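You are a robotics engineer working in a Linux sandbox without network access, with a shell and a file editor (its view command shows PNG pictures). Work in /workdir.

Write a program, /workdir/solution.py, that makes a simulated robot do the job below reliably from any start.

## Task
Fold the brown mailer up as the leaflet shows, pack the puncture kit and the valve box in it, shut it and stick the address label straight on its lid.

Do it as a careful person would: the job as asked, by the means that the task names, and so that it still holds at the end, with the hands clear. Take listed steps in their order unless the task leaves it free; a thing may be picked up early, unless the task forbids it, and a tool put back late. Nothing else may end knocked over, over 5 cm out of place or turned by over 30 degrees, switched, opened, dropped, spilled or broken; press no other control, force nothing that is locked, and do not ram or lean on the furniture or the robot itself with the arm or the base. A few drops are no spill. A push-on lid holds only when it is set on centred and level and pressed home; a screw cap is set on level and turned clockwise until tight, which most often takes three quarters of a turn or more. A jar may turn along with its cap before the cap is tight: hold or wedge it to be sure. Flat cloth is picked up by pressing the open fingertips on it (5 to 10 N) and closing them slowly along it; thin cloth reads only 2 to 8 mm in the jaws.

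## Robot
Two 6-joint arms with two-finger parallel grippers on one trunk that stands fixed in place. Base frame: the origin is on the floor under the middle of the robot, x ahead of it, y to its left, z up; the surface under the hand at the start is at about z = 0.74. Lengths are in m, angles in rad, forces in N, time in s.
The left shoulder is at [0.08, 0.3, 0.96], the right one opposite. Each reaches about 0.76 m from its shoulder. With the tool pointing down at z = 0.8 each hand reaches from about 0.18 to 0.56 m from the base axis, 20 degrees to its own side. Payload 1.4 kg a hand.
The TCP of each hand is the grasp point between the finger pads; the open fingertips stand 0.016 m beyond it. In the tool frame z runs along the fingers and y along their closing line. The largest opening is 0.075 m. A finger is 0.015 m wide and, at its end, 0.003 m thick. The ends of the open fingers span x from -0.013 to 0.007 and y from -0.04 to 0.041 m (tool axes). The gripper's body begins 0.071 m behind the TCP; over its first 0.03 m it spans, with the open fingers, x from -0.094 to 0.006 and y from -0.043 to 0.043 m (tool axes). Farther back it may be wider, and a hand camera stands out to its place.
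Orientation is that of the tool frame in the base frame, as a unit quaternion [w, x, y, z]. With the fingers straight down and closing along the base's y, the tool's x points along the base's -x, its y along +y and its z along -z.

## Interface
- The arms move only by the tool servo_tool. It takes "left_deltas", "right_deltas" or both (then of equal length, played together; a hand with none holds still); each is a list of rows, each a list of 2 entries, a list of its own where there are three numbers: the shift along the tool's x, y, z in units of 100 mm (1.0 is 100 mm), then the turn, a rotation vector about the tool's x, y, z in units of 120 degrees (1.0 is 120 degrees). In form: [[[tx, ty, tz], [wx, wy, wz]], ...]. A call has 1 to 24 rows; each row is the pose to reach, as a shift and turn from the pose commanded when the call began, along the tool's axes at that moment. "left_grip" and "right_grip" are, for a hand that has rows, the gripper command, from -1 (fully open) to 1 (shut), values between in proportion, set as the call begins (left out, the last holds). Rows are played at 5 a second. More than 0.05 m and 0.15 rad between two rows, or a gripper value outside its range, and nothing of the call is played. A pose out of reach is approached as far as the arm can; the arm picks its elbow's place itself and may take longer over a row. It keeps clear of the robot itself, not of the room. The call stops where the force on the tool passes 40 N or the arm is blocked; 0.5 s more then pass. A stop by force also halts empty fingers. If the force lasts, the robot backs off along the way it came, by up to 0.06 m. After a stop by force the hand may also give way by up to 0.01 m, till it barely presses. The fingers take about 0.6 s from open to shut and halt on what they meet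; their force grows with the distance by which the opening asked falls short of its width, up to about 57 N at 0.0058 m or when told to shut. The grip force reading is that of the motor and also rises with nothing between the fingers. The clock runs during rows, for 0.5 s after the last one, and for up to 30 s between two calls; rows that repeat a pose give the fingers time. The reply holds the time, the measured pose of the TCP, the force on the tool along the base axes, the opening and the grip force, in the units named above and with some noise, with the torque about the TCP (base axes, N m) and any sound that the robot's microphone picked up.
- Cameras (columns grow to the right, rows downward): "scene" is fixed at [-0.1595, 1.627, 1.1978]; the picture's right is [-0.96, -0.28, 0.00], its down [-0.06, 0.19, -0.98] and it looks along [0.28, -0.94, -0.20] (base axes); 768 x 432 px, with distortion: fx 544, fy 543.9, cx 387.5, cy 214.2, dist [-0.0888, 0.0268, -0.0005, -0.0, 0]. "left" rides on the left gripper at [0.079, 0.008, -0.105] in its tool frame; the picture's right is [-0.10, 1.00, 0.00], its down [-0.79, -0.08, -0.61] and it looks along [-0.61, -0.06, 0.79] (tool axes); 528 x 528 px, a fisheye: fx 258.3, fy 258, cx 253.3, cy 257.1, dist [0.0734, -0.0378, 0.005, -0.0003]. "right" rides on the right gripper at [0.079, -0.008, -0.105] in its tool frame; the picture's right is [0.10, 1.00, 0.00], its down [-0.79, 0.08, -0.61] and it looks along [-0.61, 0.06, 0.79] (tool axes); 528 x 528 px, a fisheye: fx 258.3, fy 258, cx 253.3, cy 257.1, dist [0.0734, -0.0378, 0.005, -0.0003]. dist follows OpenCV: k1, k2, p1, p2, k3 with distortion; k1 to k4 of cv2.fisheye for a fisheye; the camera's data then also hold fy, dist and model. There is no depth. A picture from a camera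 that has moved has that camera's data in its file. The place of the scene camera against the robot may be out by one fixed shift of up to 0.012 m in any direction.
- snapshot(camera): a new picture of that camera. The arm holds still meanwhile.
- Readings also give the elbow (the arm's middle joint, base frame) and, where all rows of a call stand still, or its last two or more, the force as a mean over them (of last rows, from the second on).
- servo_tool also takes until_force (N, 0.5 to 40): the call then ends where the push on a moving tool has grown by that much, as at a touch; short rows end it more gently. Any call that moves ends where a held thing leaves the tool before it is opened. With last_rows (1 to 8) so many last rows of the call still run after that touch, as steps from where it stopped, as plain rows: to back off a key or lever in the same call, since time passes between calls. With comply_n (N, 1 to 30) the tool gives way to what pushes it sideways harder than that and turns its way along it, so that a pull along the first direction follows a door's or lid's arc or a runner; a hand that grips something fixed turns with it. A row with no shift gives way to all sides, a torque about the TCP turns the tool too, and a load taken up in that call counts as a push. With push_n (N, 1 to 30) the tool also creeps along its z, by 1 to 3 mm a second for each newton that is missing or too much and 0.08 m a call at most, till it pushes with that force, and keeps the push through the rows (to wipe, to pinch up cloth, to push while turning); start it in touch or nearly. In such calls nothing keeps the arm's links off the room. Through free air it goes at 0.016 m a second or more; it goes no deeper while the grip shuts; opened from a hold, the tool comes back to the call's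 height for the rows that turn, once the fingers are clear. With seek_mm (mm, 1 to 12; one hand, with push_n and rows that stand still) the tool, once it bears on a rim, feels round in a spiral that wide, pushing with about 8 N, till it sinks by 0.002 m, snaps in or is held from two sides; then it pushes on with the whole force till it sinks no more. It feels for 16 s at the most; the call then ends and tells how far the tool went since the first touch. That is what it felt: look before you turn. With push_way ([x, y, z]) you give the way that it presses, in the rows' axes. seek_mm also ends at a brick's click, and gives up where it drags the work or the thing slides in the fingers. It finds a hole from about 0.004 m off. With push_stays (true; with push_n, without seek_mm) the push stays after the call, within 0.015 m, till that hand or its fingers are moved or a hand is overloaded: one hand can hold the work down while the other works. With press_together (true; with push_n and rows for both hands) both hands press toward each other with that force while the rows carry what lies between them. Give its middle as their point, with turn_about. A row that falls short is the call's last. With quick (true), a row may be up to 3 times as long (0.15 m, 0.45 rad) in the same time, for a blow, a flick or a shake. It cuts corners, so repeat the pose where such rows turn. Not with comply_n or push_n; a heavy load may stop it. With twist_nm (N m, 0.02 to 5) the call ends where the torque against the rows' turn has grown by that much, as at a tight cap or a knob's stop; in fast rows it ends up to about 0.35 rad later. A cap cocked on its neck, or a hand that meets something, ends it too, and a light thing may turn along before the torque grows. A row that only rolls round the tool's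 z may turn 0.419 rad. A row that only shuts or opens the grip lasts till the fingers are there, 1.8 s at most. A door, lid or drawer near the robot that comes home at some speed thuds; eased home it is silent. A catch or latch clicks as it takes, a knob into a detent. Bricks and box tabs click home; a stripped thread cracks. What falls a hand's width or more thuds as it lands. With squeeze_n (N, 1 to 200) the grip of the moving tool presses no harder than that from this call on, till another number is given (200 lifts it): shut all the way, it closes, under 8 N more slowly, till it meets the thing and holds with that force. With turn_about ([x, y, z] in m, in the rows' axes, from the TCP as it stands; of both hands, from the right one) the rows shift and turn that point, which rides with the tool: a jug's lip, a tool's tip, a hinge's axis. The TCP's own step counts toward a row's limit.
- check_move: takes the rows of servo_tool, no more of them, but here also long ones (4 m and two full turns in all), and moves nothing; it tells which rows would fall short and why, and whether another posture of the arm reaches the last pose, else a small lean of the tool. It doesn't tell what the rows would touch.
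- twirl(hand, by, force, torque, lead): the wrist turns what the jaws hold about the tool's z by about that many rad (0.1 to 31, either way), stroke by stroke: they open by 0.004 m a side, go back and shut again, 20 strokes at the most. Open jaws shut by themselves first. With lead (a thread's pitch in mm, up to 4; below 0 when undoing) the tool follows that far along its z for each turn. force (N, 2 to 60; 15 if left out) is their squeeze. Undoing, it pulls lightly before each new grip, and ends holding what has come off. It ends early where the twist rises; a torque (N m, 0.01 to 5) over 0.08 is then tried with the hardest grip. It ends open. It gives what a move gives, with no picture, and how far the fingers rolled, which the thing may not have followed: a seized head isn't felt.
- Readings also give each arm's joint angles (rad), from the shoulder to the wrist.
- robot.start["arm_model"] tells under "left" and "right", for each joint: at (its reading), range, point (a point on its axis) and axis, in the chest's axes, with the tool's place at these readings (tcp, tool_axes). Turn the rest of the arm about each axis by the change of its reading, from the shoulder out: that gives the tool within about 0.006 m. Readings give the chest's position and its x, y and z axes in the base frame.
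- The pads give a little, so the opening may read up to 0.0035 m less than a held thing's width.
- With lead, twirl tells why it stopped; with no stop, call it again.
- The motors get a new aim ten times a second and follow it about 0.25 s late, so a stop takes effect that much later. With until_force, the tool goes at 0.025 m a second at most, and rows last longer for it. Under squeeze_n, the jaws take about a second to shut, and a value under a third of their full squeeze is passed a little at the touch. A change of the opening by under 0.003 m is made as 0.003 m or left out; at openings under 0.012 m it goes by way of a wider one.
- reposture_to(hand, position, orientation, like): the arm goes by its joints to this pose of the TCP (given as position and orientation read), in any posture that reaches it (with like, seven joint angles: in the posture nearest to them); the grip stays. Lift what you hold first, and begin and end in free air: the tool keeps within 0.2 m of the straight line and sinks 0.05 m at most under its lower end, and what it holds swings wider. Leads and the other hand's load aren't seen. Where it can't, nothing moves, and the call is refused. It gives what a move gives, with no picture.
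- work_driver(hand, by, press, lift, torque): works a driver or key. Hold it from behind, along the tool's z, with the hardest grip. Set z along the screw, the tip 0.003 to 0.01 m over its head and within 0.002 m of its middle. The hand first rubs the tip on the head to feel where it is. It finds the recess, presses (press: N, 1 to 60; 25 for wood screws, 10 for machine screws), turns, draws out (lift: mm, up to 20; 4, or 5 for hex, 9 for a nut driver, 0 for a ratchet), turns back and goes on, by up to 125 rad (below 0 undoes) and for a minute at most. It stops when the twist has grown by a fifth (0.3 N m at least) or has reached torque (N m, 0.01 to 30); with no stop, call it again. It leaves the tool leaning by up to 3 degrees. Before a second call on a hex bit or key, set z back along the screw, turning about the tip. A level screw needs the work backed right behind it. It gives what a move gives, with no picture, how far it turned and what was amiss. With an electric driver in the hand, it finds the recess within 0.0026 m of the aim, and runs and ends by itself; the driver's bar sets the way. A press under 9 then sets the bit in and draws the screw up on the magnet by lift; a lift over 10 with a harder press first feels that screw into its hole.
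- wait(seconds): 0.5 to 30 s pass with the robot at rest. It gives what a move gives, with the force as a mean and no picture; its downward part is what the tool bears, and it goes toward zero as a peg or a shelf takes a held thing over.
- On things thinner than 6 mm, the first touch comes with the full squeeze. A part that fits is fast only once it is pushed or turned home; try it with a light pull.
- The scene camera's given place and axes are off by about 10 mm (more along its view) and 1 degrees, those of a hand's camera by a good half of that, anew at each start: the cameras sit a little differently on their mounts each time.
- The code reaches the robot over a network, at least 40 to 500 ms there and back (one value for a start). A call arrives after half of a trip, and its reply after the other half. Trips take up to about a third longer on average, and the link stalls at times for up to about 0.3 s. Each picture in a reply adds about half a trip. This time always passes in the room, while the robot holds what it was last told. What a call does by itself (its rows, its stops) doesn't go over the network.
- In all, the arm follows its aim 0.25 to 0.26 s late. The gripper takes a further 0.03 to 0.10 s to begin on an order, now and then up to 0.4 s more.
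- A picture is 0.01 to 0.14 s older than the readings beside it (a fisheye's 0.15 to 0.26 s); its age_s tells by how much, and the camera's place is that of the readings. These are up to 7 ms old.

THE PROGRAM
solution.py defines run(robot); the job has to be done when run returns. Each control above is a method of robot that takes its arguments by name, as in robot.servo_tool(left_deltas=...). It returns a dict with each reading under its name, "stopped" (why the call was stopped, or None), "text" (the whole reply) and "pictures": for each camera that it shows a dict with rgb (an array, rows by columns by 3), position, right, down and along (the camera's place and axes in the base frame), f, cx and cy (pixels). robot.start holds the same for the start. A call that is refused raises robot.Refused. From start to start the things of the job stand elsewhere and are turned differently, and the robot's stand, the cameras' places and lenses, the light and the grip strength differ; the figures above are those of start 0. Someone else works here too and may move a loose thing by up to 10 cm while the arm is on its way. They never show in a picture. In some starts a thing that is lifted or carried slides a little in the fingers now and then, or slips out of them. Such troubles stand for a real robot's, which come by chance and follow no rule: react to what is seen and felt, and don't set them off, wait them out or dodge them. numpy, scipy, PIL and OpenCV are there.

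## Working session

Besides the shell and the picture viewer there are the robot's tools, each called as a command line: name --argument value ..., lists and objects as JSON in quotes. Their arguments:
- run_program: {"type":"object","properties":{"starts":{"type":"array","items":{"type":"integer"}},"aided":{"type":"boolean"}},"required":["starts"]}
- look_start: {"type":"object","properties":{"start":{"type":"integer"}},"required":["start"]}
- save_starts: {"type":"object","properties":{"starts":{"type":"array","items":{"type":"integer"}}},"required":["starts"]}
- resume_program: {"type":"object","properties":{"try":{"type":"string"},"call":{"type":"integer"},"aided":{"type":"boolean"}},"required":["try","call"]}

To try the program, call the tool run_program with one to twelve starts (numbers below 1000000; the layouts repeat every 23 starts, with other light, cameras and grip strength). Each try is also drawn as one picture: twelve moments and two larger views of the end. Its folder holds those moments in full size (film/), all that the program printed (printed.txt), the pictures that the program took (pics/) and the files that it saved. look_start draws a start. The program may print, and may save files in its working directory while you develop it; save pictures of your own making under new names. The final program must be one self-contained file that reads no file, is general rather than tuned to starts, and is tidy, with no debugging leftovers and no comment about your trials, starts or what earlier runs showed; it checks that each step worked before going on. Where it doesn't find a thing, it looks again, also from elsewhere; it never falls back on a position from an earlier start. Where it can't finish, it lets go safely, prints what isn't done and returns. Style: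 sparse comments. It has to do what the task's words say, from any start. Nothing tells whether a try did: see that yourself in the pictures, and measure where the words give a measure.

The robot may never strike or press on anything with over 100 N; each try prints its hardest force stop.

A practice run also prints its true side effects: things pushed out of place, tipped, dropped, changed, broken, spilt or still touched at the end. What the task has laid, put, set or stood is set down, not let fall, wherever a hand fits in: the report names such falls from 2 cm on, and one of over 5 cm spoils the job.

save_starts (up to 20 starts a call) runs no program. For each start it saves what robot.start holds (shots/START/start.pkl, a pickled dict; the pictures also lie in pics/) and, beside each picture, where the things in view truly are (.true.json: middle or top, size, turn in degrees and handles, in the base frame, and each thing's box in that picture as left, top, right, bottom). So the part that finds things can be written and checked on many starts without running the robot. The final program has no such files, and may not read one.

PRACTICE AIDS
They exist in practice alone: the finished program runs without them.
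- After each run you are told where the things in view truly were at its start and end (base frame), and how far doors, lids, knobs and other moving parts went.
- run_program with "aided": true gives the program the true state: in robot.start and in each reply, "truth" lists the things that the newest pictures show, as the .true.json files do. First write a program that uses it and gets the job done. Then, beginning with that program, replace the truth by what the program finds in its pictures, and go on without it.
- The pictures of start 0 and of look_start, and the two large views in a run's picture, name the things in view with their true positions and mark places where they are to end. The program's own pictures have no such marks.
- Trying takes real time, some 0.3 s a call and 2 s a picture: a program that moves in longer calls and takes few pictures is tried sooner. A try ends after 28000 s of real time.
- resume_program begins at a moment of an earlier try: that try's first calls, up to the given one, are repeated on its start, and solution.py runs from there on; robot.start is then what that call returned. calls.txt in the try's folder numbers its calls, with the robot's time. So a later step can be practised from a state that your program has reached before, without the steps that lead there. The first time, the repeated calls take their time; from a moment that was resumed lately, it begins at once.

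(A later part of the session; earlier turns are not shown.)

View /workdir/tmp/a.png

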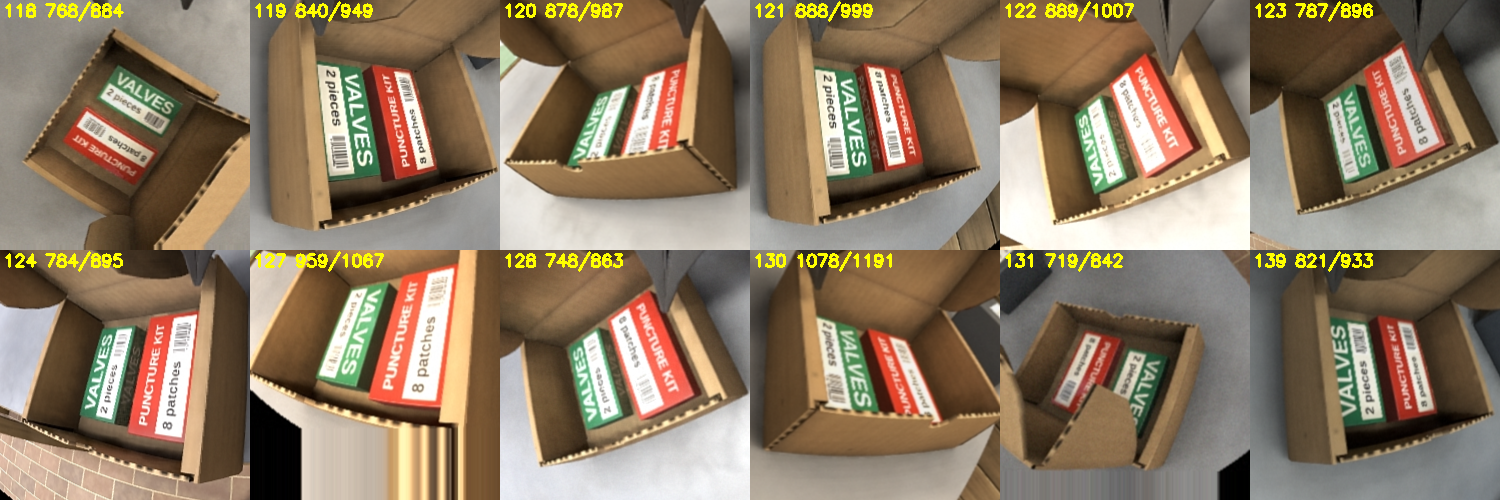

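run_program --starts '[125,126,129,132,133,134,135,136,137,138,140,151]' --aided false

```text
start 125: the program ran to its end; ended at 2492 s after 867 calls; force stops 0; side effects: none; picture: runs/102_start125/film.png
truly, at the start (base frame, m): brown mailer middle [0.295, -0.01, 0.741], turned -76.0 degrees; puncture kit middle [0.27, 0.328, 0.748], turned -108.0 degrees; brown mailer inside top [0.299, -0.009, 0.743], turned -76.0 degrees; valve box middle [0.44, 0.347, 0.748], turned 3.0 degrees; address label middle [0.356, -0.334, 0.815], turned -101.0 degrees; brown mailer right outer wall middle [0.321, -0.118, 0.741], turned to 0.0 degrees (shut 90.0, open 0.0); brown mailer right wall top middle [0.329, -0.148, 0.741], turned to 0.0 degrees (shut 90.0, open 0.0); brown mailer left back ear middle [0.354, 0.115, 0.741], turned to 0.0 degrees (shut 90.0, open 0.0); brown mailer right back ear middle [0.406, -0.093, 0.741], turned to 0.0 degrees (shut 90.0, open 0.0); brown mailer right inner wall middle [0.336, -0.177, 0.741], turned to 0.0 degrees (shut 90.0, open 0.0); brown mailer right front ear middle [0.235, -0.135, 0.741], turned to -0.0 degrees (shut 90.0, open 0.0); brown mailer left inner wall middle [0.254, 0.157, 0.741], turned to 0.0 degrees (shut 90.0, open 0.0); brown mailer left wall top middle [0.261, 0.127, 0.741], turned to 0.0 degrees (shut 90.0, open 0.0); brown mailer back wall middle [0.381, 0.011, 0.741], turned to -0.0 degrees (shut 90.0, open 0.0); brown mailer left lid wing middle [0.446, 0.122, 0.741], turned to 0.0 degrees (shut 90.0, open 0.0); brown mailer left outer wall middle [0.268, 0.098, 0.741], turned to 0.0 degrees (shut 90.0, open 0.0)
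truly, at the end (base frame, m): brown mailer inside top [0.376, 0.022, 0.743], turned -99.0 degrees; address label middle [0.372, 0.006, 0.796], turned -99.0 degrees; label feeder middle [0.382, -0.339, 0.777], turned -101.0 degrees; brown mailer left wall top middle [0.384, 0.102, 0.797], turned to 83.7 degrees (shut 90.0, open 0.0); brown mailer left front ear middle [0.35, 0.107, 0.768], turned to 89.5 degrees (shut 90.0, open 0.0); brown mailer left outer wall middle [0.385, 0.105, 0.769], turned to 89.5 degrees (shut 90.0, open 0.0); brown mailer left inner wall middle [0.384, 0.098, 0.77], turned to 95.5 degrees (shut 90.0, open 0.0); brown mailer left lid wing middle [0.382, 0.092, 0.774], turned to 95.3 degrees (shut 90.0, open 0.0); brown mailer right wall top middle [0.36, -0.056, 0.796], turned to 92.5 degrees (shut 90.0, open 0.0); brown mailer right outer wall middle [0.36, -0.06, 0.769], turned to 89.5 degrees (shut 90.0, open 0.0); brown mailer right inner wall middle [0.361, -0.053, 0.769], turned to 86.7 degrees (shut 90.0, open 0.0); brown mailer right lid wing middle [0.361, -0.048, 0.774], turned to 91.5 degrees (shut 90.0, open 0.0); brown mailer front wall middle [0.311, 0.032, 0.769], turned to 89.4 degrees (shut 90.0, open 0.0); brown mailer tuck flap middle [0.314, 0.032, 0.768], turned to 88.4 degrees (shut 90.0, open 0.0); brown mailer lid middle [0.373, 0.023, 0.794], turned to 91.2 degrees (shut 90.0, open 0.0); brown mailer back wall middle [0.432, 0.014, 0.769], turned to 91.0 degrees (shut 90.0, open 0.0)
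truly, parts that move: brown mailer right outer wall turns from 90 (shut) to 0 (open) degrees: 0 at the start, 0 to 90.5 on the way, 89.5 at the end; brown mailer right wall top turns from 90 (shut) to 0 (open) degrees: 0 at the start, -1.2 to 98.8 on the way, 92.5 at the end; brown mailer left back ear turns from 90 (shut) to 0 (open) degrees: 0 at the start, -37.3 to 147.7 on the way, 89.5 at the end; brown mailer right back ear turns from 90 (shut) to 0 (open) degrees: 0 at the start, -37.3 to 149.5 on the way, 89.5 at the end; brown mailer right inner wall turns from 90 (shut) to 0 (open) degrees: 0 at the start, -0.9 to 110.2 on the way, 86.7 at the end; brown mailer right front ear turns from 90 (shut) to 0 (open) degrees: -0 at the start, -7.7 to 152.6 on the way, 89.5 at the end; brown mailer left inner wall turns from 90 (shut) to 0 (open) degrees: 0 at the start, 0 to 107.1 on the way, 95.5 at the end; brown mailer left wall top turns from 90 (shut) to 0 (open) degrees: 0 at the start, 0 to 98.5 on the way, 83.7 at the end
trying again: moved puncture kit

start 126: the program ran to its end; ended at 2068 s after 879 calls; force stops 0; side effects: none; picture: runs/102_start126/film.png
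truly, at the start (base frame, m): brown mailer middle [0.424, 0.072, 0.741], turned -54.0 degrees; puncture kit middle [0.521, 0.362, 0.748], turned -148.0 degrees; brown mailer inside top [0.427, 0.074, 0.743], turned -54.0 degrees; valve box middle [0.385, 0.418, 0.748], turned -23.0 degrees; address label middle [0.335, -0.277, 0.815], turned -100.0 degrees; label feeder middle [0.361, -0.282, 0.777], turned -100.0 degrees; brown mailer right front ear middle [0.416, -0.067, 0.741], turned to -0.0 degrees (shut 90.0, open 0.0); brown mailer left inner wall middle [0.323, 0.211, 0.741], turned to 0.0 degrees (shut 90.0, open 0.0)
truly, at the end (base frame, m): brown mailer inside top [0.398, 0.021, 0.743], turned -120.0 degrees; address label middle [0.388, 0.01, 0.796], turned -120.0 degrees; label feeder middle [0.361, -0.282, 0.777], turned -100.0 degrees; brown mailer left front ear middle [0.405, 0.11, 0.768], turned to 89.5 degrees (shut 90.0, open 0.0); brown mailer left wall top middle [0.435, 0.093, 0.797], turned to 87.9 degrees (shut 90.0, open 0.0); brown mailer right wall top middle [0.355, -0.046, 0.796], turned to 92.5 degrees (shut 90.0, open 0.0); brown mailer left outer wall middle [0.437, 0.095, 0.769], turned to 89.5 degrees (shut 90.0, open 0.0); brown mailer front wall middle [0.341, 0.054, 0.769], turned to 89.4 degrees (shut 90.0, open 0.0); brown mailer left inner wall middle [0.433, 0.089, 0.77], turned to 91.3 degrees (shut 90.0, open 0.0); brown mailer left lid wing middle [0.43, 0.083, 0.774], turned to 96.5 degrees (shut 90.0, open 0.0); brown mailer tuck flap middle [0.344, 0.052, 0.768], turned to 88.0 degrees (shut 90.0, open 0.0); brown mailer right outer wall middle [0.353, -0.049, 0.769], turned to 89.5 degrees (shut 90.0, open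 0.0); brown mailer right inner wall middle [0.357, -0.043, 0.769], turned to 86.7 degrees (shut 90.0, open 0.0); brown mailer right lid wing middle [0.36, -0.038, 0.774], turned to 95.2 degrees (shut 90.0, open 0.0); brown mailer right front ear middle [0.325, -0.029, 0.768], turned to 89.5 degrees (shut 90.0, open 0.0); brown mailer lid middle [0.396, 0.023, 0.794], turned to 91.5 degrees (shut 90.0, open 0.0)
truly, parts that move: brown mailer right front ear turns from 90 (shut) to 0 (open) degrees: -0 at the start, -9.9 to 152.6 on the way, 89.5 at the end; brown mailer left inner wall turns from 90 (shut) to 0 (open) degrees: 0 at the start, 0 to 107.1 on the way, 91.3 at the end; brown mailer front wall turns from 90 (shut) to 0 (open) degrees: 0 at the start, 0 to 139.4 on the way, 89.4 at the end; brown mailer right inner wall turns from 90 (shut) to 0 (open) degrees: 0 at the start, 0 to 110.5 on the way, 86.7 at the end; brown mailer left wall top turns from 90 (shut) to 0 (open) degrees: 0 at the start, 0 to 99.5 on the way, 87.9 at the end; brown mailer left outer wall turns from 90 (shut) to 0 (open) degrees: 0 at the start, 0 to 90.5 on the way, 89.5 at the end; brown mailer left back ear turns from 90 (shut) to 0 (open) degrees: 0 at the start, -63.3 to 150.6 on the way, 89.5 at the end; brown mailer left front ear turns from 90 (shut) to 0 (open) degrees: -0 at the start, -9.9 to 153.4 on the way, 89.5 at the end
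trying again: snag stopped in row 4 (left hand): the held thing left the tool; the commanded pose is now the measured one
trying again: snag stopped in row 13 (left hand): the held thing left the tool; the commanded pose is now the measured one

start 129: the program ran to its end; ended at 2006 s after 849 calls; force stops 0; side effects: none; picture: runs/102_start129/film.png
truly, at the start (base frame, m): brown mailer middle [0.361, 0.111, 0.741], turned -132.0 degrees; puncture kit middle [0.262, 0.457, 0.748], turned -169.0 degrees; brown mailer inside top [0.364, 0.109, 0.743], turned -132.0 degrees; valve box middle [0.319, 0.336, 0.748], turned 156.0 degrees; address label middle [0.37, -0.273, 0.815], turned -68.0 degrees; brown mailer right wall top middle [0.267, 0.005, 0.741], turned to 0.0 degrees (shut 90.0, open 0.0); brown mailer right inner wall middle [0.246, -0.017, 0.741], turned to 0.0 degrees (shut 90.0, open 0.0); brown mailer right outer wall middle [0.287, 0.029, 0.741], turned to 0.0 degrees (shut 90.0, open 0.0); brown mailer right back ear middle [0.355, -0.027, 0.741], turned to 0.0 degrees (shut 90.0, open 0.0); brown mailer right front ear middle [0.224, 0.09, 0.741], turned to -0.0 degrees (shut 90.0, open 0.0); brown mailer left front ear middle [0.367, 0.25, 0.741], turned to -0.0 degrees (shut 90.0, open 0.0); brown mailer front wall middle [0.295, 0.17, 0.741], turned to 0.0 degrees (shut 90.0, open 0.0); brown mailer back wall middle [0.428, 0.052, 0.741], turned to -0.0 degrees (shut 90.0, open 0.0); brown mailer right lid wing middle [0.433, -0.076, 0.741], turned to 0.0 degrees (shut 90.0, open 0.0); brown mailer left outer wall middle [0.435, 0.194, 0.741], turned to 0.0 degrees (shut 90.0, open 0.0); brown mailer lid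 middle [0.493, -0.006, 0.741], turned to -0.0 degrees (shut 90.0, open 0.0)
truly, at the end (base frame, m): address label middle [0.38, 0.017, 0.796], turned -75.0 degrees; label feeder middle [0.394, -0.263, 0.777], turned -68.0 degrees; brown mailer left wall top middle [0.354, 0.113, 0.797], turned to 86.8 degrees (shut 90.0, open 0.0); brown mailer left outer wall middle [0.353, 0.116, 0.769], turned to 89.5 degrees (shut 90.0, open 0.0); brown mailer left inner wall middle [0.355, 0.11, 0.77], turned to 92.5 degrees (shut 90.0, open 0.0); brown mailer left lid wing middle [0.357, 0.103, 0.774], turned to 97.6 degrees (shut 90.0, open 0.0); brown mailer right wall top middle [0.397, -0.042, 0.796], turned to 92.6 degrees (shut 90.0, open 0.0); brown mailer lid middle [0.376, 0.036, 0.794], turned to 91.1 degrees (shut 90.0, open 0.0); brown mailer right outer wall middle [0.397, -0.045, 0.769], turned to 89.5 degrees (shut 90.0, open 0.0); brown mailer right inner wall middle [0.396, -0.038, 0.769], turned to 86.7 degrees (shut 90.0, open 0.0); brown mailer right lid wing middle [0.394, -0.033, 0.774], turned to 92.8 degrees (shut 90.0, open 0.0); brown mailer front wall middle [0.316, 0.02, 0.769], turned to 89.4 degrees (shut 90.0, open 0.0); brown mailer back wall middle [0.434, 0.052, 0.769], turned to 91.1 degrees (shut 90.0, open 0.0); mailer leaflet middle [0.691, -0.268, 0.873], turned -91.0 degrees
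truly, parts that move: brown mailer right wall top turns from 90 (shut) to 0 (open) degrees: 0 at the start, -1 to 98.9 on the way, 92.6 at the end; brown mailer right inner wall turns from 90 (shut) to 0 (open) degrees: 0 at the start, -0.7 to 110.1 on the way, 86.7 at the end; brown mailer right outer wall turns from 90 (shut) to 0 (open) degrees: 0 at the start, 0 to 90.5 on the way, 89.5 at the end; brown mailer right back ear turns from 90 (shut) to 0 (open) degrees: 0 at the start, -69.1 to 151.7 on the way, 89.5 at the end; brown mailer right front ear turns from 90 (shut) to 0 (open) degrees: -0 at the start, -6.7 to 157.6 on the way, 89.5 at the end; brown mailer left front ear turns from 90 (shut) to 0 (open) degrees: -0 at the start, -6.7 to 157.2 on the way, 89.5 at the end; brown mailer front wall turns from 90 (shut) to 0 (open) degrees: 0 at the start, 0 to 137.8 on the way, 89.4 at the end; brown mailer back wall turns from 90 (shut) to 0 (open) degrees: -0 at the start, -0 to 159.4 on the way, 91.1 at the end

start 132: the program ran to its end; ended at 2386 s after 941 calls; force stops 0; side effects: none; picture: runs/102_start132/film.png
truly, at the start (base frame, m): brown mailer middle [0.366, 0.132, 0.741], turned 158.0 degrees; puncture kit middle [0.24, 0.413, 0.748], turned -143.0 degrees; brown mailer inside top [0.364, 0.128, 0.743], turned 158.0 degrees; valve box middle [0.381, 0.346, 0.748], turned 74.0 degrees; address label middle [0.271, -0.234, 0.815], turned -117.0 degrees; brown mailer lid middle [0.3, -0.032, 0.741], turned to -0.0 degrees (shut 90.0, open 0.0); brown mailer right lid wing middle [0.214, 0.001, 0.741], turned to 0.0 degrees (shut 90.0, open 0.0); brown mailer back wall middle [0.333, 0.049, 0.741], turned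 to -0.0 degrees (shut 90.0, open 0.0); brown mailer right back ear middle [0.234, 0.09, 0.741], turned to 0.0 degrees (shut 90.0, open 0.0); brown mailer tuck flap middle [0.269, -0.109, 0.741], turned to -0.0 degrees (shut 90.0, open 0.0); brown mailer left lid wing middle [0.385, -0.067, 0.741], turned to 0.0 degrees (shut 90.0, open 0.0); brown mailer right front ear middle [0.298, 0.253, 0.741], turned to -0.0 degrees (shut 90.0, open 0.0); brown mailer left back ear middle [0.433, 0.011, 0.741], turned to 0.0 degrees (shut 90.0, open 0.0); brown mailer right inner wall middle [0.206, 0.196, 0.741], turned to 0.0 degrees (shut 90.0, open 0.0); brown mailer right wall top middle [0.234, 0.185, 0.741], turned to 0.0 degrees (shut 90.0, open 0.0); brown mailer right outer wall middle [0.262, 0.173, 0.741], turned to 0.0 degrees (shut 90.0, open 0.0)
truly, at the end (base frame, m): brown mailer middle [0.388, -0.005, 0.741], turned -76.0 degrees; brown mailer inside top [0.392, -0.004, 0.743], turned -76.0 degrees; address label middle [0.392, -0.03, 0.796], turned -77.0 degrees; label feeder middle [0.294, -0.246, 0.777], turned -117.0 degrees; brown mailer left wall top middle [0.368, 0.073, 0.797], turned to 86.4 degrees (shut 90.0, open 0.0); brown mailer right wall top middle [0.408, -0.082, 0.796], turned to 92.6 degrees (shut 90.0, open 0.0); brown mailer left outer wall middle [0.367, 0.076, 0.769], turned to 89.5 degrees (shut 90.0, open 0.0); brown mailer left inner wall middle [0.369, 0.069, 0.77], turned to 92.8 degrees (shut 90.0, open 0.0); brown mailer left lid wing middle [0.37, 0.064, 0.774], turned to 93.5 degrees (shut 90.0, open 0.0); brown mailer left back ear middle [0.401, 0.081, 0.767], turned to 89.5 degrees (shut 90.0, open 0.0); brown mailer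 right outer wall middle [0.409, -0.086, 0.769], turned to 89.5 degrees (shut 90.0, open 0.0); brown mailer right inner wall middle [0.407, -0.079, 0.769], turned to 86.7 degrees (shut 90.0, open 0.0); brown mailer right lid wing middle [0.405, -0.074, 0.774], turned to 92.8 degrees (shut 90.0, open 0.0); brown mailer front wall middle [0.328, -0.02, 0.769], turned to 89.3 degrees (shut 90.0, open 0.0); mailer leaflet middle [0.633, -0.268, 0.873], turned -108.0 degrees; brown mailer lid middle [0.388, -0.005, 0.794], turned to 91.1 degrees (shut 90.0, open 0.0)
truly, parts that move: brown mailer lid turns from 90 (shut) to 0 (open) degrees: -0 at the start, -3.1 to 91.5 on the way, 91.1 at the end; brown mailer right lid wing turns from 90 (shut) to 0 (open) degrees: 0 at the start, 0 to 155.9 on the way, 92.8 at the end; brown mailer back wall turns from 90 (shut) to 0 (open) degrees: -0 at the start, -0 to 150.1 on the way, 91.1 at the end; brown mailer right back ear turns from 90 (shut) to 0 (open) degrees: 0 at the start, -36.8 to 155.4 on the way, 89.5 at the end; brown mailer tuck flap turns from 90 (shut) to 0 (open) degrees: -0 at the start, -4.4 to 132.3 on the way, 88.4 at the end; brown mailer left lid wing turns from 90 (shut) to 0 (open) degrees: 0 at the start, 0 to 156.7 on the way, 93.5 at the end; brown mailer right front ear turns from 90 (shut) to 0 (open) degrees: -0 at the start, -2.5 to 159.7 on the way, 89.5 at the end; brown mailer left back ear turns from 90 (shut) to 0 (open) degrees: 0 at the start, -36.8 to 149.1 on the way, 89.5 at the end

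start 133: the program ran to its end; ended at 2508 s after 907 calls; force stops 1, the hardest at 40 N; side effects: none; picture: runs/102_start133/film.png
truly, at the start (base frame, m): brown mailer middle [0.366, 0.102, 0.741], turned 163.0 degrees; puncture kit middle [0.329, 0.413, 0.748], turned 132.0 degrees; brown mailer inside top [0.365, 0.098, 0.743], turned 163.0 degrees; valve box middle [0.477, 0.404, 0.748], turned -118.0 degrees; address label middle [0.432, -0.251, 0.815], turned -115.0 degrees; brown mailer right lid wing middle [0.226, -0.042, 0.741], turned to 0.0 degrees (shut 90.0, open 0.0); brown mailer lid middle [0.315, -0.067, 0.741], turned to -0.0 degrees (shut 90.0, open 0.0); brown mailer back wall middle [0.34, 0.016, 0.741], turned to -0.0 degrees (shut 90.0, open 0.0); brown mailer right back ear middle [0.238, 0.049, 0.741], turned to 0.0 degrees (shut 90.0, open 0.0); brown mailer tuck flap middle [0.291, -0.147, 0.741], turned to -0.0 degrees (shut 90.0, open 0.0); brown mailer left lid wing middle [0.403, -0.096, 0.741], turned to 0.0 degrees (shut 90.0, open 0.0); brown mailer right outer wall middle [0.26, 0.134, 0.741], turned to 0.0 degrees (shut 90.0, open 0.0); brown mailer left back ear middle [0.443, -0.013, 0.741], turned to 0.0 degrees (shut 90.0, open 0.0); brown mailer right wall top middle [0.23, 0.143, 0.741], turned to 0.0 degrees (shut 90.0, open 0.0); brown mailer right front ear middle [0.289, 0.217, 0.741], turned to -0.0 degrees (shut 90.0, open 0.0); brown mailer right inner wall middle [0.201, 0.151, 0.741], turned to 0.0 degrees (shut 90.0, open 0.0)
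truly, at the end (base frame, m): brown mailer middle [0.374, 0.027, 0.741], turned -96.0 degrees; brown mailer inside top [0.378, 0.026, 0.743], turned -96.0 degrees; address label middle [0.372, 0.008, 0.796], turned -96.0 degrees; label feeder middle [0.456, -0.262, 0.777], turned -115.0 degrees; brown mailer left wall top middle [0.383, 0.107, 0.797], turned to 86.2 degrees (shut 90.0, open 0.0); brown mailer left front ear middle [0.348, 0.11, 0.768], turned to 89.5 degrees (shut 90.0, open 0.0); brown mailer left outer wall middle [0.383, 0.11, 0.769], turned to 89.5 degrees (shut 90.0, open 0.0); brown mailer left inner wall middle [0.382, 0.103, 0.77], turned to 93.0 degrees (shut 90.0, open 0.0); brown mailer left lid wing middle [0.381, 0.096, 0.774], turned to 96.9 degrees (shut 90.0, open 0.0); brown mailer right wall top middle [0.366, -0.053, 0.796], turned to 92.6 degrees (shut 90.0, open 0.0); brown mailer right outer wall middle [0.365, -0.056, 0.769], turned to 89.5 degrees (shut 90.0, open 0.0); brown mailer right inner wall middle [0.366, -0.049, 0.769], turned to 86.7 degrees (shut 90.0, open 0.0); brown mailer right lid wing middle [0.366, -0.043, 0.774], turned to 94.7 degrees (shut 90.0, open 0.0); brown mailer front wall middle [0.313, 0.033, 0.769], turned to 89.4 degrees (shut 90.0, open 0.0); brown mailer tuck flap middle [0.316, 0.033, 0.768], turned to 88.3 degrees (shut 90.0, open 0.0); brown mailer lid middle [0.375, 0.027, 0.794], turned to 91.2 degrees (shut 90.0, open 0.0)
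truly, parts that move: brown mailer right lid wing turns from 90 (shut) to 0 (open) degrees: 0 at the start, 0 to 159.2 on the way, 94.7 at the end; brown mailer lid turns from 90 (shut) to 0 (open) degrees: -0 at the start, -2.4 to 91.5 on the way, 91.2 at the end; brown mailer back wall turns from 90 (shut) to 0 (open) degrees: -0 at the start, -0 to 156.7 on the way, 91 at the end; brown mailer right back ear turns from 90 (shut) to 0 (open) degrees: 0 at the start, -60.4 to 149.1 on the way, 89.5 at the end; brown mailer tuck flap turns from 90 (shut) to 0 (open) degrees: -0 at the start, -4.1 to 128.4 on the way, 88.3 at the end; brown mailer left lid wing turns from 90 (shut) to 0 (open) degrees: 0 at the start, 0 to 162.7 on the way, 96.9 at the end; brown mailer right outer wall turns from 90 (shut) to 0 (open) degrees: 0 at the start, 0 to 90.5 on the way, 89.5 at the end; brown mailer left back ear turns from 90 (shut) to 0 (open) degrees: 0 at the start, -60.4 to 147 on the way, 89.5 at the end
trying again: snag stopped in row 8 (left hand): the force on the tool passed its limit at 40 N (the readings are from after the stop); the commanded pose is now the measured one

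start 134: the program ran to its end; ended at 2328 s after 870 calls; force stops 0; side effects: none; picture: runs/102_start134/film.png
truly, at the start (base frame, m): brown mailer middle [0.457, 0.023, 0.741], turned 153.0 degrees; puncture kit middle [0.224, 0.216, 0.748], turned 170.0 degrees; brown mailer inside top [0.455, 0.02, 0.743], turned 153.0 degrees; valve box middle [0.263, 0.34, 0.748], turned -77.0 degrees; address label middle [0.317, -0.369, 0.815], turned -106.0 degrees; brown mailer right front ear middle [0.4, 0.149, 0.741], turned to -0.0 degrees (shut 90.0, open 0.0); brown mailer right inner wall middle [0.303, 0.1, 0.741], turned to 0.0 degrees (shut 90.0, open 0.0); brown mailer right wall top middle [0.33, 0.086, 0.741], turned to 0.0 degrees (shut 90.0, open 0.0); brown mailer right outer wall middle [0.358, 0.073, 0.741], turned to 0.0 degrees (shut 90.0, open 0.0); brown mailer right lid wing middle [0.295, -0.095, 0.741], turned to 0.0 degrees (shut 90.0, open 0.0); brown mailer right back ear middle [0.322, -0.008, 0.741], turned to 0.0 degrees (shut 90.0, open 0.0); brown mailer front wall middle [0.497, 0.102, 0.741], turned to 0.0 degrees (shut 90.0, open 0.0); brown mailer lid middle [0.378, -0.135, 0.741], turned to -0.0 degrees (shut 90.0, open 0.0); brown mailer tuck flap middle [0.341, -0.21, 0.741], turned to -0.0 degrees (shut 90.0, open 0.0); brown mailer back wall middle [0.417, -0.057, 0.741], turned to -0.0 degrees (shut 90.0, open 0.0); brown mailer left lid wing middle [0.46, -0.177, 0.741], turned to 0.0 degrees (shut 90.0, open 0.0)
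truly, at the end (base frame, m): brown mailer middle [0.405, 0.039, 0.741], turned -120.0 degrees; brown mailer inside top [0.409, 0.037, 0.743], turned -120.0 degrees; address label middle [0.395, 0.026, 0.796], turned -120.0 degrees; label feeder middle [0.342, -0.376, 0.777], turned -106.0 degrees; brown mailer left front ear middle [0.415, 0.126, 0.768], turned to 89.5 degrees (shut 90.0, open 0.0); brown mailer left wall top middle [0.445, 0.108, 0.797], turned to 85.5 degrees (shut 90.0, open 0.0); brown mailer front wall middle [0.352, 0.07, 0.769], turned to 89.5 degrees (shut 90.0, open 0.0); brown mailer tuck flap middle [0.355, 0.068, 0.768], turned to 88.0 degrees (shut 90.0, open 0.0); brown mailer left outer wall middle [0.447, 0.111, 0.769], turned to 89.5 degrees (shut 90.0, open 0.0); brown mailer left lid wing middle [0.44, 0.099, 0.774], turned to 97.8 degrees (shut 90.0, open 0.0); brown mailer left inner wall middle [0.443, 0.105, 0.77], turned to 93.8 degrees (shut 90.0, open 0.0); brown mailer lid middle [0.406, 0.038, 0.794], turned to 91.5 degrees (shut 90.0, open 0.0); brown mailer right wall top middle [0.365, -0.031, 0.796], turned to 92.5 degrees (shut 90.0, open 0.0); mailer leaflet middle [0.621, -0.419, 0.873], turned -81.0 degrees; brown mailer right outer wall middle [0.364, -0.033, 0.769], turned to 89.5 degrees (shut 90.0, open 0.0); brown mailer right inner wall middle [0.367, -0.027, 0.769], turned to 86.8 degrees (shut 90.0, open 0.0)
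truly, parts that move: brown mailer right front ear turns from 90 (shut) to 0 (open) degrees: -0 at the start, -5.7 to 153.4 on the way, 89.5 at the end; brown mailer right inner wall turns from 90 (shut) to 0 (open) degrees: 0 at the start, 0 to 111.2 on the way, 86.8 at the end; brown mailer right wall top turns from 90 (shut) to 0 (open) degrees: 0 at the start, 0 to 98.1 on the way, 92.5 at the end; brown mailer right outer wall turns from 90 (shut) to 0 (open) degrees: 0 at the start, -0.1 to 90.5 on the way, 89.5 at the end; brown mailer right lid wing turns from 90 (shut) to 0 (open) degrees: 0 at the start, 0 to 155.4 on the way, 92.4 at the end; brown mailer right back ear turns from 90 (shut) to 0 (open) degrees: 0 at the start, -39.6 to 152 on the way, 89.5 at the end; brown mailer front wall turns from 90 (shut) to 0 (open) degrees: 0 at the start, 0 to 137.4 on the way, 89.5 at the end; brown mailer lid turns from 90 (shut) to 0 (open) degrees: -0 at the start, -2.5 to 91.5 on the way, 91.5 at the end
trying again: moved puncture kit

start 135: the program ran to its end; ended at 1576 s after 623 calls; force stops 0; side effects: none; picture: runs/102_start135/film.png
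truly, at the start (base frame, m): brown mailer middle [0.548, 0.118, 0.741], turned 150.0 degrees; puncture kit middle [0.422, 0.439, 0.748], turned -80.0 degrees; brown mailer inside top [0.546, 0.115, 0.743], turned 150.0 degrees; valve box middle [0.656, 0.286, 0.748], turned 169.0 degrees; address label middle [0.414, -0.233, 0.815], turned -104.0 degrees; brown mailer right inner wall middle [0.399, 0.204, 0.741], turned to 0.0 degrees (shut 90.0, open 0.0); brown mailer right wall top middle [0.425, 0.189, 0.741], turned to 0.0 degrees (shut 90.0, open 0.0); brown mailer right lid wing middle [0.379, 0.01, 0.741], turned to 0.0 degrees (shut 90.0, open 0.0); brown mailer right outer wall middle [0.452, 0.174, 0.741], turned to 0.0 degrees (shut 90.0, open 0.0); brown mailer right back ear middle [0.411, 0.096, 0.741], turned to 0.0 degrees (shut 90.0, open 0.0); brown mailer tuck flap middle [0.418, -0.107, 0.741], turned to -0.0 degrees (shut 90.0, open 0.0); brown mailer right front ear middle [0.499, 0.248, 0.741], turned to -0.0 degrees (shut 90.0, open 0.0); brown mailer lid middle [0.46, -0.035, 0.741], turned to -0.0 degrees (shut 90.0, open 0.0); label feeder middle [0.439, -0.24, 0.777], turned -104.0 degrees; brown mailer back wall middle [0.503, 0.041, 0.741], turned to -0.0 degrees (shut 90.0, open 0.0); brown mailer front wall middle [0.592, 0.195, 0.741], turned to 0.0 degrees (shut 90.0, open 0.0)
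truly, at the end (base frame, m): brown mailer middle [0.445, 0.175, 0.741], turned -62.0 degrees; puncture kit middle [0.46, 0.153, 0.751], turned -152.0 degrees; brown mailer inside top [0.448, 0.177, 0.743], turned -62.0 degrees; valve box middle [0.605, 0.211, 0.748], turned 169.0 degrees; address label middle [0.414, -0.233, 0.815], turned -104.0 degrees; brown mailer left lid wing middle [0.457, 0.286, 0.858], turned to -0.6 degrees (shut 90.0, open 0.0); brown mailer left wall top middle [0.407, 0.245, 0.797], turned to 83.6 degrees (shut 90.0, open 0.0); brown mailer left outer wall middle [0.405, 0.248, 0.769], turned to 89.5 degrees (shut 90.0, open 0.0); brown mailer left inner wall middle [0.408, 0.242, 0.77], turned to 95.6 degrees (shut 90.0, open 0.0); brown mailer tuck flap middle [0.503, 0.206, 0.94], turned to -0.0 degrees (shut 90.0, open 0.0); label feeder middle [0.439, -0.24, 0.777], turned -104.0 degrees; brown mailer lid middle [0.501, 0.205, 0.856], turned to -1.1 degrees (shut 90.0, open 0.0); brown mailer front wall middle [0.391, 0.146, 0.769], turned to 90.2 degrees (shut 90.0, open 0.0); brown mailer back wall middle [0.499, 0.204, 0.769], turned to 89.4 degrees (shut 90.0, open 0.0); brown mailer right wall top middle [0.483, 0.104, 0.796], turned to 92.7 degrees (shut 90.0, open 0.0); brown mailer right lid wing middle [0.545, 0.124, 0.858], turned to 1.3 degrees (shut 90.0, open 0.0)
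truly, parts that move: brown mailer right inner wall turns from 90 (shut) to 0 (open) degrees: 0 at the start, 0 to 109.9 on the way, 86.6 at the end; brown mailer right wall top turns from 90 (shut) to 0 (open) degrees: 0 at the start, 0 to 98.9 on the way, 92.7 at the end; brown mailer right lid wing turns from 90 (shut) to 0 (open) degrees: 0 at the start, 0 to 4.8 on the way, 1.3 at the end; brown mailer right outer wall turns from 90 (shut) to 0 (open) degrees: 0 at the start, 0 to 90.5 on the way, 89.5 at the end; brown mailer right back ear turns from 90 (shut) to 0 (open) degrees: 0 at the start, -33.9 to 152 on the way, 89.5 at the end; brown mailer tuck flap turns from 90 (shut) to 0 (open) degrees: -0 at the start, -0 to -0 on the way, -0 at the end; brown mailer right front ear turns from 90 (shut) to 0 (open) degrees: -0 at the start, -5 to 152.3 on the way, 89.5 at the end; brown mailer lid turns from 90 (shut) to 0 (open) degrees: -0 at the start, -1.1 to 9.1 on the way, -1.1 at the end
trying again: moved valve box
trying again: snag no room for the step 'pack valve box'
trying again: snag no room for the step 'pack valve box'
trying again: snag no room for the step 'pack valve box'
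trying again: snag no room for the step 'pack valve box'
trying again: snag no room for the step 'pack valve box'
giving up: GiveUp("the step 'pack valve box' doesn't come off")
not done: the valve box isn't packed
not done: the lid isn't shut
not done: the label isn't stuck on straight

start 136: the program ran to its end; ended at 1985 s after 799 calls; force stops 1, the hardest at 40 N; side effects: none; picture: runs/102_start136/film.png
truly, at the start (base frame, m): brown mailer middle [0.447, 0.001, 0.741], turned -80.0 degrees; puncture kit middle [0.411, 0.36, 0.748], turned -64.0 degrees; brown mailer inside top [0.451, 0.002, 0.743], turned -80.0 degrees; valve box middle [0.555, 0.275, 0.748], turned 130.0 degrees; address label middle [0.585, -0.26, 0.815], turned -58.0 degrees; brown mailer right front ear middle [0.38, -0.12, 0.741], turned to -0.0 degrees (shut 90.0, open 0.0); brown mailer front wall middle [0.36, -0.015, 0.741], turned to 0.0 degrees (shut 90.0, open 0.0); brown mailer left front ear middle [0.341, 0.09, 0.741], turned to -0.0 degrees (shut 90.0, open 0.0); brown mailer right outer wall middle [0.467, -0.108, 0.741], turned to 0.0 degrees (shut 90.0, open 0.0); brown mailer right wall top middle [0.473, -0.139, 0.741], turned to 0.0 degrees (shut 90.0, open 0.0); brown mailer right inner wall middle [0.478, -0.168, 0.741], turned to 0.0 degrees (shut 90.0, open 0.0); brown mailer left outer wall middle [0.427, 0.11, 0.741], turned to 0.0 degrees (shut 90.0, open 0.0); brown mailer left wall top middle [0.421, 0.14, 0.741], turned to 0.0 degrees (shut 90.0, open 0.0); brown mailer right back ear middle [0.553, -0.089, 0.741], turned to 0.0 degrees (shut 90.0, open 0.0); brown mailer back wall middle [0.535, 0.017, 0.741], turned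 to -0.0 degrees (shut 90.0, open 0.0); brown mailer left inner wall middle [0.416, 0.17, 0.741], turned to 0.0 degrees (shut 90.0, open 0.0)
truly, at the end (base frame, m): address label middle [0.442, 0.031, 0.796], turned -74.0 degrees; brown mailer left wall top middle [0.417, 0.123, 0.797], turned to 89.4 degrees (shut 90.0, open 0.0); brown mailer left outer wall middle [0.416, 0.126, 0.769], turned to 89.5 degrees (shut 90.0, open 0.0); brown mailer left inner wall middle [0.418, 0.119, 0.77], turned to 89.8 degrees (shut 90.0, open 0.0); brown mailer left lid wing middle [0.42, 0.112, 0.774], turned to 99.6 degrees (shut 90.0, open 0.0); brown mailer lid middle [0.439, 0.046, 0.794], turned to 91.5 degrees (shut 90.0, open 0.0); brown mailer front wall middle [0.379, 0.029, 0.769], turned to 89.4 degrees (shut 90.0, open 0.0); brown mailer tuck flap middle [0.382, 0.03, 0.768], turned to 88.0 degrees (shut 90.0, open 0.0); label feeder middle [0.607, -0.246, 0.777], turned -58.0 degrees; brown mailer right wall top middle [0.46, -0.032, 0.797], turned to 83.1 degrees (shut 90.0, open 0.0); brown mailer right outer wall middle [0.461, -0.035, 0.769], turned to 89.5 degrees (shut 90.0, open 0.0); brown mailer right inner wall middle [0.459, -0.028, 0.77], turned to 96.1 degrees (shut 90.0, open 0.0); brown mailer back wall middle [0.498, 0.062, 0.769], turned to 90.7 degrees (shut 90.0, open 0.0)
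truly, parts that move: brown mailer right front ear turns from 90 (shut) to 0 (open) degrees: -0 at the start, -6.3 to 156.3 on the way, 89.5 at the end; brown mailer front wall turns from 90 (shut) to 0 (open) degrees: 0 at the start, 0 to 137.7 on the way, 89.4 at the end; brown mailer left front ear turns from 90 (shut) to 0 (open) degrees: -0 at the start, -6.3 to 153.2 on the way, 89.5 at the end; brown mailer right outer wall turns from 90 (shut) to 0 (open) degrees: 0 at the start, 0 to 90.5 on the way, 89.5 at the end; brown mailer right wall top turns from 90 (shut) to 0 (open) degrees: 0 at the start, -0.4 to 98.2 on the way, 83.1 at the end; brown mailer right inner wall turns from 90 (shut) to 0 (open) degrees: 0 at the start, -0.2 to 110.3 on the way, 96.1 at the end; brown mailer left outer wall turns from 90 (shut) to 0 (open) degrees: 0 at the start, 0 to 90.5 on the way, 89.5 at the end; brown mailer left wall top turns from 90 (shut) to 0 (open) degrees: 0 at the start, 0 to 98.7 on the way, 89.4 at the end
trying again: snag stopped in row 4 (left hand): the force on the tool passed its limit at 40 N (the readings are from after the stop); the commanded pose is now the measured one

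start 137: the program ran to its end; ended at 1972 s after 802 calls; force stops 0; side effects: none; picture: runs/102_start137/film.png
truly, at the start (base frame, m): brown mailer middle [0.524, 0.159, 0.741], turned 47.0 degrees; puncture kit middle [0.437, 0.483, 0.748], turned 143.0 degrees; valve box middle [0.552, 0.429, 0.748], turned -120.0 degrees; address label middle [0.387, -0.27, 0.815], turned -89.0 degrees; brown mailer left inner wall middle [0.406, 0.034, 0.741], turned to 0.0 degrees (shut 90.0, open 0.0); brown mailer left wall top middle [0.427, 0.056, 0.741], turned to 0.0 degrees (shut 90.0, open 0.0); brown mailer left back ear middle [0.387, 0.141, 0.741], turned to 0.0 degrees (shut 90.0, open 0.0); brown mailer left outer wall middle [0.448, 0.078, 0.741], turned to 0.0 degrees (shut 90.0, open 0.0); brown mailer left front ear middle [0.514, 0.021, 0.741], turned to -0.0 degrees (shut 90.0, open 0.0); brown mailer left lid wing middle [0.331, 0.214, 0.741], turned to 0.0 degrees (shut 90.0, open 0.0); label feeder middle [0.413, -0.27, 0.777], turned -89.0 degrees; brown mailer tuck flap middle [0.335, 0.338, 0.741], turned to -0.0 degrees (shut 90.0, open 0.0); brown mailer back wall middle [0.459, 0.22, 0.741], turned to -0.0 degrees (shut 90.0, open 0.0); brown mailer lid middle [0.396, 0.28, 0.741], turned to -0.0 degrees (shut 90.0, open 0.0); brown mailer front wall middle [0.589, 0.098, 0.741], turned to 0.0 degrees (shut 90.0, open 0.0); brown mailer right lid wing middle [0.458, 0.349, 0.741], turned to 0.0 degrees (shut 90.0, open 0.0)
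truly, at the end (base frame, m): brown mailer middle [0.389, 0.03, 0.741], turned -97.0 degrees; brown mailer inside top [0.393, 0.029, 0.743], turned -97.0 degrees; address label middle [0.39, 0.015, 0.796], turned -97.0 degrees; label feeder middle [0.412, -0.27, 0.777], turned -89.0 degrees; brown mailer left wall top middle [0.399, 0.109, 0.797], turned to 89.4 degrees (shut 90.0, open 0.0); brown mailer left outer wall middle [0.399, 0.112, 0.769], turned to 89.5 degrees (shut 90.0, open 0.0); brown mailer left inner wall middle [0.399, 0.105, 0.77], turned to 89.8 degrees (shut 90.0, open 0.0); brown mailer left lid wing middle [0.397, 0.099, 0.774], turned to 97.1 degrees (shut 90.0, open 0.0); brown mailer right wall top middle [0.379, -0.05, 0.796], turned to 92.5 degrees (shut 90.0, open 0.0); brown mailer right front ear middle [0.344, -0.046, 0.768], turned to 89.5 degrees (shut 90.0, open 0.0); brown mailer right outer wall middle [0.378, -0.053, 0.769], turned to 89.5 degrees (shut 90.0, open 0.0); brown mailer right inner wall middle [0.379, -0.046, 0.769], turned to 86.7 degrees (shut 90.0, open 0.0); brown mailer right lid wing middle [0.38, -0.04, 0.774], turned to 95.8 degrees (shut 90.0, open 0.0); brown mailer front wall middle [0.328, 0.037, 0.769], turned to 89.4 degrees (shut 90.0, open 0.0); brown mailer tuck flap middle [0.331, 0.037, 0.768], turned to 88.4 degrees (shut 90.0, open 0.0); brown mailer lid middle [0.389, 0.029, 0.794], turned to 91.2 degrees (shut 90.0, open 0.0)
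truly, parts that move: brown mailer left inner wall turns from 90 (shut) to 0 (open) degrees: 0 at the start, 0 to 106.9 on the way, 89.8 at the end; brown mailer left wall top turns from 90 (shut) to 0 (open) degrees: 0 at the start, 0 to 99 on the way, 89.4 at the end; brown mailer left back ear turns from 90 (shut) to 0 (open) degrees: 0 at the start, -32.8 to 149.7 on the way, 89.5 at the end; brown mailer left outer wall turns from 90 (shut) to 0 (open) degrees: 0 at the start, -0.1 to 90.5 on the way, 89.5 at the end; brown mailer left front ear turns from 90 (shut) to 0 (open) degrees: -0 at the start, -6 to 153.6 on the way, 89.5 at the end; brown mailer left lid wing turns from 90 (shut) to 0 (open) degrees: 0 at the start, 0 to 163.3 on the way, 97.1 at the end; brown mailer tuck flap turns from 90 (shut) to 0 (open) degrees: -0 at the start, -4.5 to 133.5 on the way, 88.4 at the end; brown mailer back wall turns from 90 (shut) to 0 (open) degrees: -0 at the start, -0 to 149 on the way, 91 at the end

start 138: the program ran to its end; ended at 3308 s after 1316 calls; force stops 0; side effects: none; picture: runs/102_start138/film.png
truly, at the start (base frame, m): brown mailer middle [0.346, 0.093, 0.741], turned -104.0 degrees; puncture kit middle [0.233, 0.359, 0.748], turned 91.0 degrees; brown mailer inside top [0.35, 0.092, 0.743], turned -104.0 degrees; valve box middle [0.434, 0.349, 0.748], turned -11.0 degrees; address label middle [0.428, -0.119, 0.815], turned -107.0 degrees; brown mailer left front ear middle [0.288, 0.219, 0.741], turned to -0.0 degrees (shut 90.0, open 0.0); brown mailer left inner wall middle [0.389, 0.26, 0.741], turned to 0.0 degrees (shut 90.0, open 0.0); brown mailer right wall top middle [0.31, -0.044, 0.741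], turned to 0.0 degrees (shut 90.0, open 0.0); brown mailer right front ear middle [0.234, 0.012, 0.741], turned to -0.0 degrees (shut 90.0, open 0.0); brown mailer right outer wall middle [0.318, -0.014, 0.741], turned to 0.0 degrees (shut 90.0, open 0.0); brown mailer left wall top middle [0.381, 0.231, 0.741], turned to 0.0 degrees (shut 90.0, open 0.0); brown mailer right inner wall middle [0.303, -0.073, 0.741], turned to 0.0 degrees (shut 90.0, open 0.0); brown mailer left outer wall middle [0.374, 0.201, 0.741], turned to 0.0 degrees (shut 90.0, open 0.0); brown mailer front wall middle [0.26, 0.116, 0.741], turned to 0.0 degrees (shut 90.0, open 0.0); brown mailer right back ear middle [0.404, -0.032, 0.741], turned to 0.0 degrees (shut 90.0, open 0.0); label feeder middle [0.453, -0.127, 0.777], turned -107.0 degrees
truly, at the end (base frame, m): brown mailer middle [0.357, 0.071, 0.741], turned -90.0 degrees; brown mailer inside top [0.361, 0.071, 0.743], turned -90.0 degrees; address label middle [0.355, 0.056, 0.796], turned -91.0 degrees; brown mailer left wall top middle [0.357, 0.151, 0.797], turned to 82.1 degrees (shut 90.0, open 0.0); brown mailer left front ear middle [0.323, 0.151, 0.768], turned to 89.5 degrees (shut 90.0, open 0.0); brown mailer left outer wall middle [0.357, 0.155, 0.769], turned to 89.5 degrees (shut 90.0, open 0.0); brown mailer left inner wall middle [0.357, 0.147, 0.77], turned to 97.1 degrees (shut 90.0, open 0.0); brown mailer left lid wing middle [0.357, 0.141, 0.774], turned to 96.0 degrees (shut 90.0, open 0.0); brown mailer lid middle [0.357, 0.071, 0.794], turned to 91.2 degrees (shut 90.0, open 0.0); brown mailer front wall middle [0.295, 0.071, 0.769], turned to 89.4 degrees (shut 90.0, open 0.0); brown mailer tuck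 flap middle [0.298, 0.071, 0.768], turned to 88.3 degrees (shut 90.0, open 0.0); label feeder middle [0.453, -0.127, 0.777], turned -107.0 degrees; brown mailer back wall middle [0.418, 0.071, 0.769], turned to 91.0 degrees (shut 90.0, open 0.0); brown mailer right wall top middle [0.356, -0.009, 0.796], turned to 92.6 degrees (shut 90.0, open 0.0); brown mailer right outer wall middle [0.356, -0.013, 0.769], turned to 89.5 degrees (shut 90.0, open 0.0); brown mailer right inner wall middle [0.356, -0.005, 0.769], turned to 86.7 degrees (shut 90.0, open 0.0)
truly, parts that move: brown mailer left front ear turns from 90 (shut) to 0 (open) degrees: -0 at the start, -3.8 to 152.8 on the way, 89.5 at the end; brown mailer left inner wall turns from 90 (shut) to 0 (open) degrees: 0 at the start, 0 to 107.7 on the way, 97.1 at the end; brown mailer right wall top turns from 90 (shut) to 0 (open) degrees: 0 at the start, 0 to 98.6 on the way, 92.6 at the end; brown mailer right front ear turns from 90 (shut) to 0 (open) degrees: -0 at the start, -3.8 to 155.8 on the way, 89.5 at the end; brown mailer right outer wall turns from 90 (shut) to 0 (open) degrees: 0 at the start, 0 to 90.5 on the way, 89.5 at the end; brown mailer left wall top turns from 90 (shut) to 0 (open) degrees: 0 at the start, 0 to 98.5 on the way, 82.1 at the end; brown mailer right inner wall turns from 90 (shut) to 0 (open) degrees: 0 at the start, 0 to 110.8 on the way, 86.7 at the end; brown mailer left outer wall turns from 90 (shut) to 0 (open) degrees: 0 at the start, 0 to 90.5 on the way, 89.5 at the end
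trying again: moved puncture kit
trying again: moved valve box

start 140: the program ran to its end; ended at 2500 s after 945 calls; force stops 1, the hardest at 40 N; side effects: none; picture: runs/102_start140/film.png
truly, at the start (base frame, m): brown mailer middle [0.443, 0.106, 0.741], turned -68.0 degrees; puncture kit middle [0.391, 0.404, 0.748], turned -130.0 degrees; brown mailer inside top [0.446, 0.107, 0.743], turned -68.0 degrees; valve box middle [0.532, 0.401, 0.748], turned -53.0 degrees; address label middle [0.329, -0.149, 0.815], turned -68.0 degrees; label feeder middle [0.354, -0.139, 0.777], turned -68.0 degrees; brown mailer left inner wall middle [0.379, 0.266, 0.741], turned to 0.0 degrees (shut 90.0, open 0.0); brown mailer left front ear middle [0.322, 0.173, 0.741], turned to -0.0 degrees (shut 90.0, open 0.0); brown mailer left wall top middle [0.39, 0.238, 0.741], turned to 0.0 degrees (shut 90.0, open 0.0); brown mailer left outer wall middle [0.402, 0.209, 0.741], turned to 0.0 degrees (shut 90.0, open 0.0); brown mailer right front ear middle [0.401, -0.026, 0.741], turned to -0.0 degrees (shut 90.0, open 0.0); brown mailer front wall middle [0.36, 0.073, 0.741], turned to 0.0 degrees (shut 90.0, open 0.0); brown mailer left back ear middle [0.485, 0.238, 0.741], turned to 0.0 degrees (shut 90.0, open 0.0); brown mailer right outer wall middle [0.483, 0.003, 0.741], turned to 0.0 degrees (shut 90.0, open 0.0); brown mailer right wall top middle [0.495, -0.026, 0.741], turned to 0.0 degrees (shut 90.0, open 0.0); brown mailer right inner wall middle [0.506, -0.054, 0.741], turned to 0.0 degrees (shut 90.0, open 0.0)
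truly, at the end (base frame, m): address label middle [0.382, 0.038, 0.796], turned -91.0 degrees; brown mailer left wall top middle [0.383, 0.134, 0.797], turned to 84.2 degrees (shut 90.0, open 0.0); label feeder middle [0.354, -0.139, 0.777], turned -68.0 degrees; brown mailer left outer wall middle [0.383, 0.137, 0.769], turned to 89.5 degrees (shut 90.0, open 0.0); brown mailer left inner wall middle [0.383, 0.13, 0.77], turned to 95.0 degrees (shut 90.0, open 0.0); brown mailer left lid wing middle [0.382, 0.123, 0.774], turned to 95.9 degrees (shut 90.0, open 0.0); brown mailer lid middle [0.382, 0.053, 0.794], turned to 91.1 degrees (shut 90.0, open 0.0); brown mailer front wall middle [0.32, 0.054, 0.769], turned to 89.4 degrees (shut 90.0, open 0.0); brown mailer right wall top middle [0.381, -0.027, 0.796], turned to 92.5 degrees (shut 90.0, open 0.0); brown mailer back wall middle [0.443, 0.053, 0.769], turned to 91.1 degrees (shut 90.0, open 0.0); brown mailer right outer wall middle [0.381, -0.03, 0.769], turned to 89.5 degrees (shut 90.0, open 0.0); brown mailer right inner wall middle [0.381, -0.023, 0.769], turned to 86.7 degrees (shut 90.0, open 0.0); brown mailer right lid wing middle [0.381, -0.016, 0.774], turned to 97.6 degrees (shut 90.0, open 0.0)
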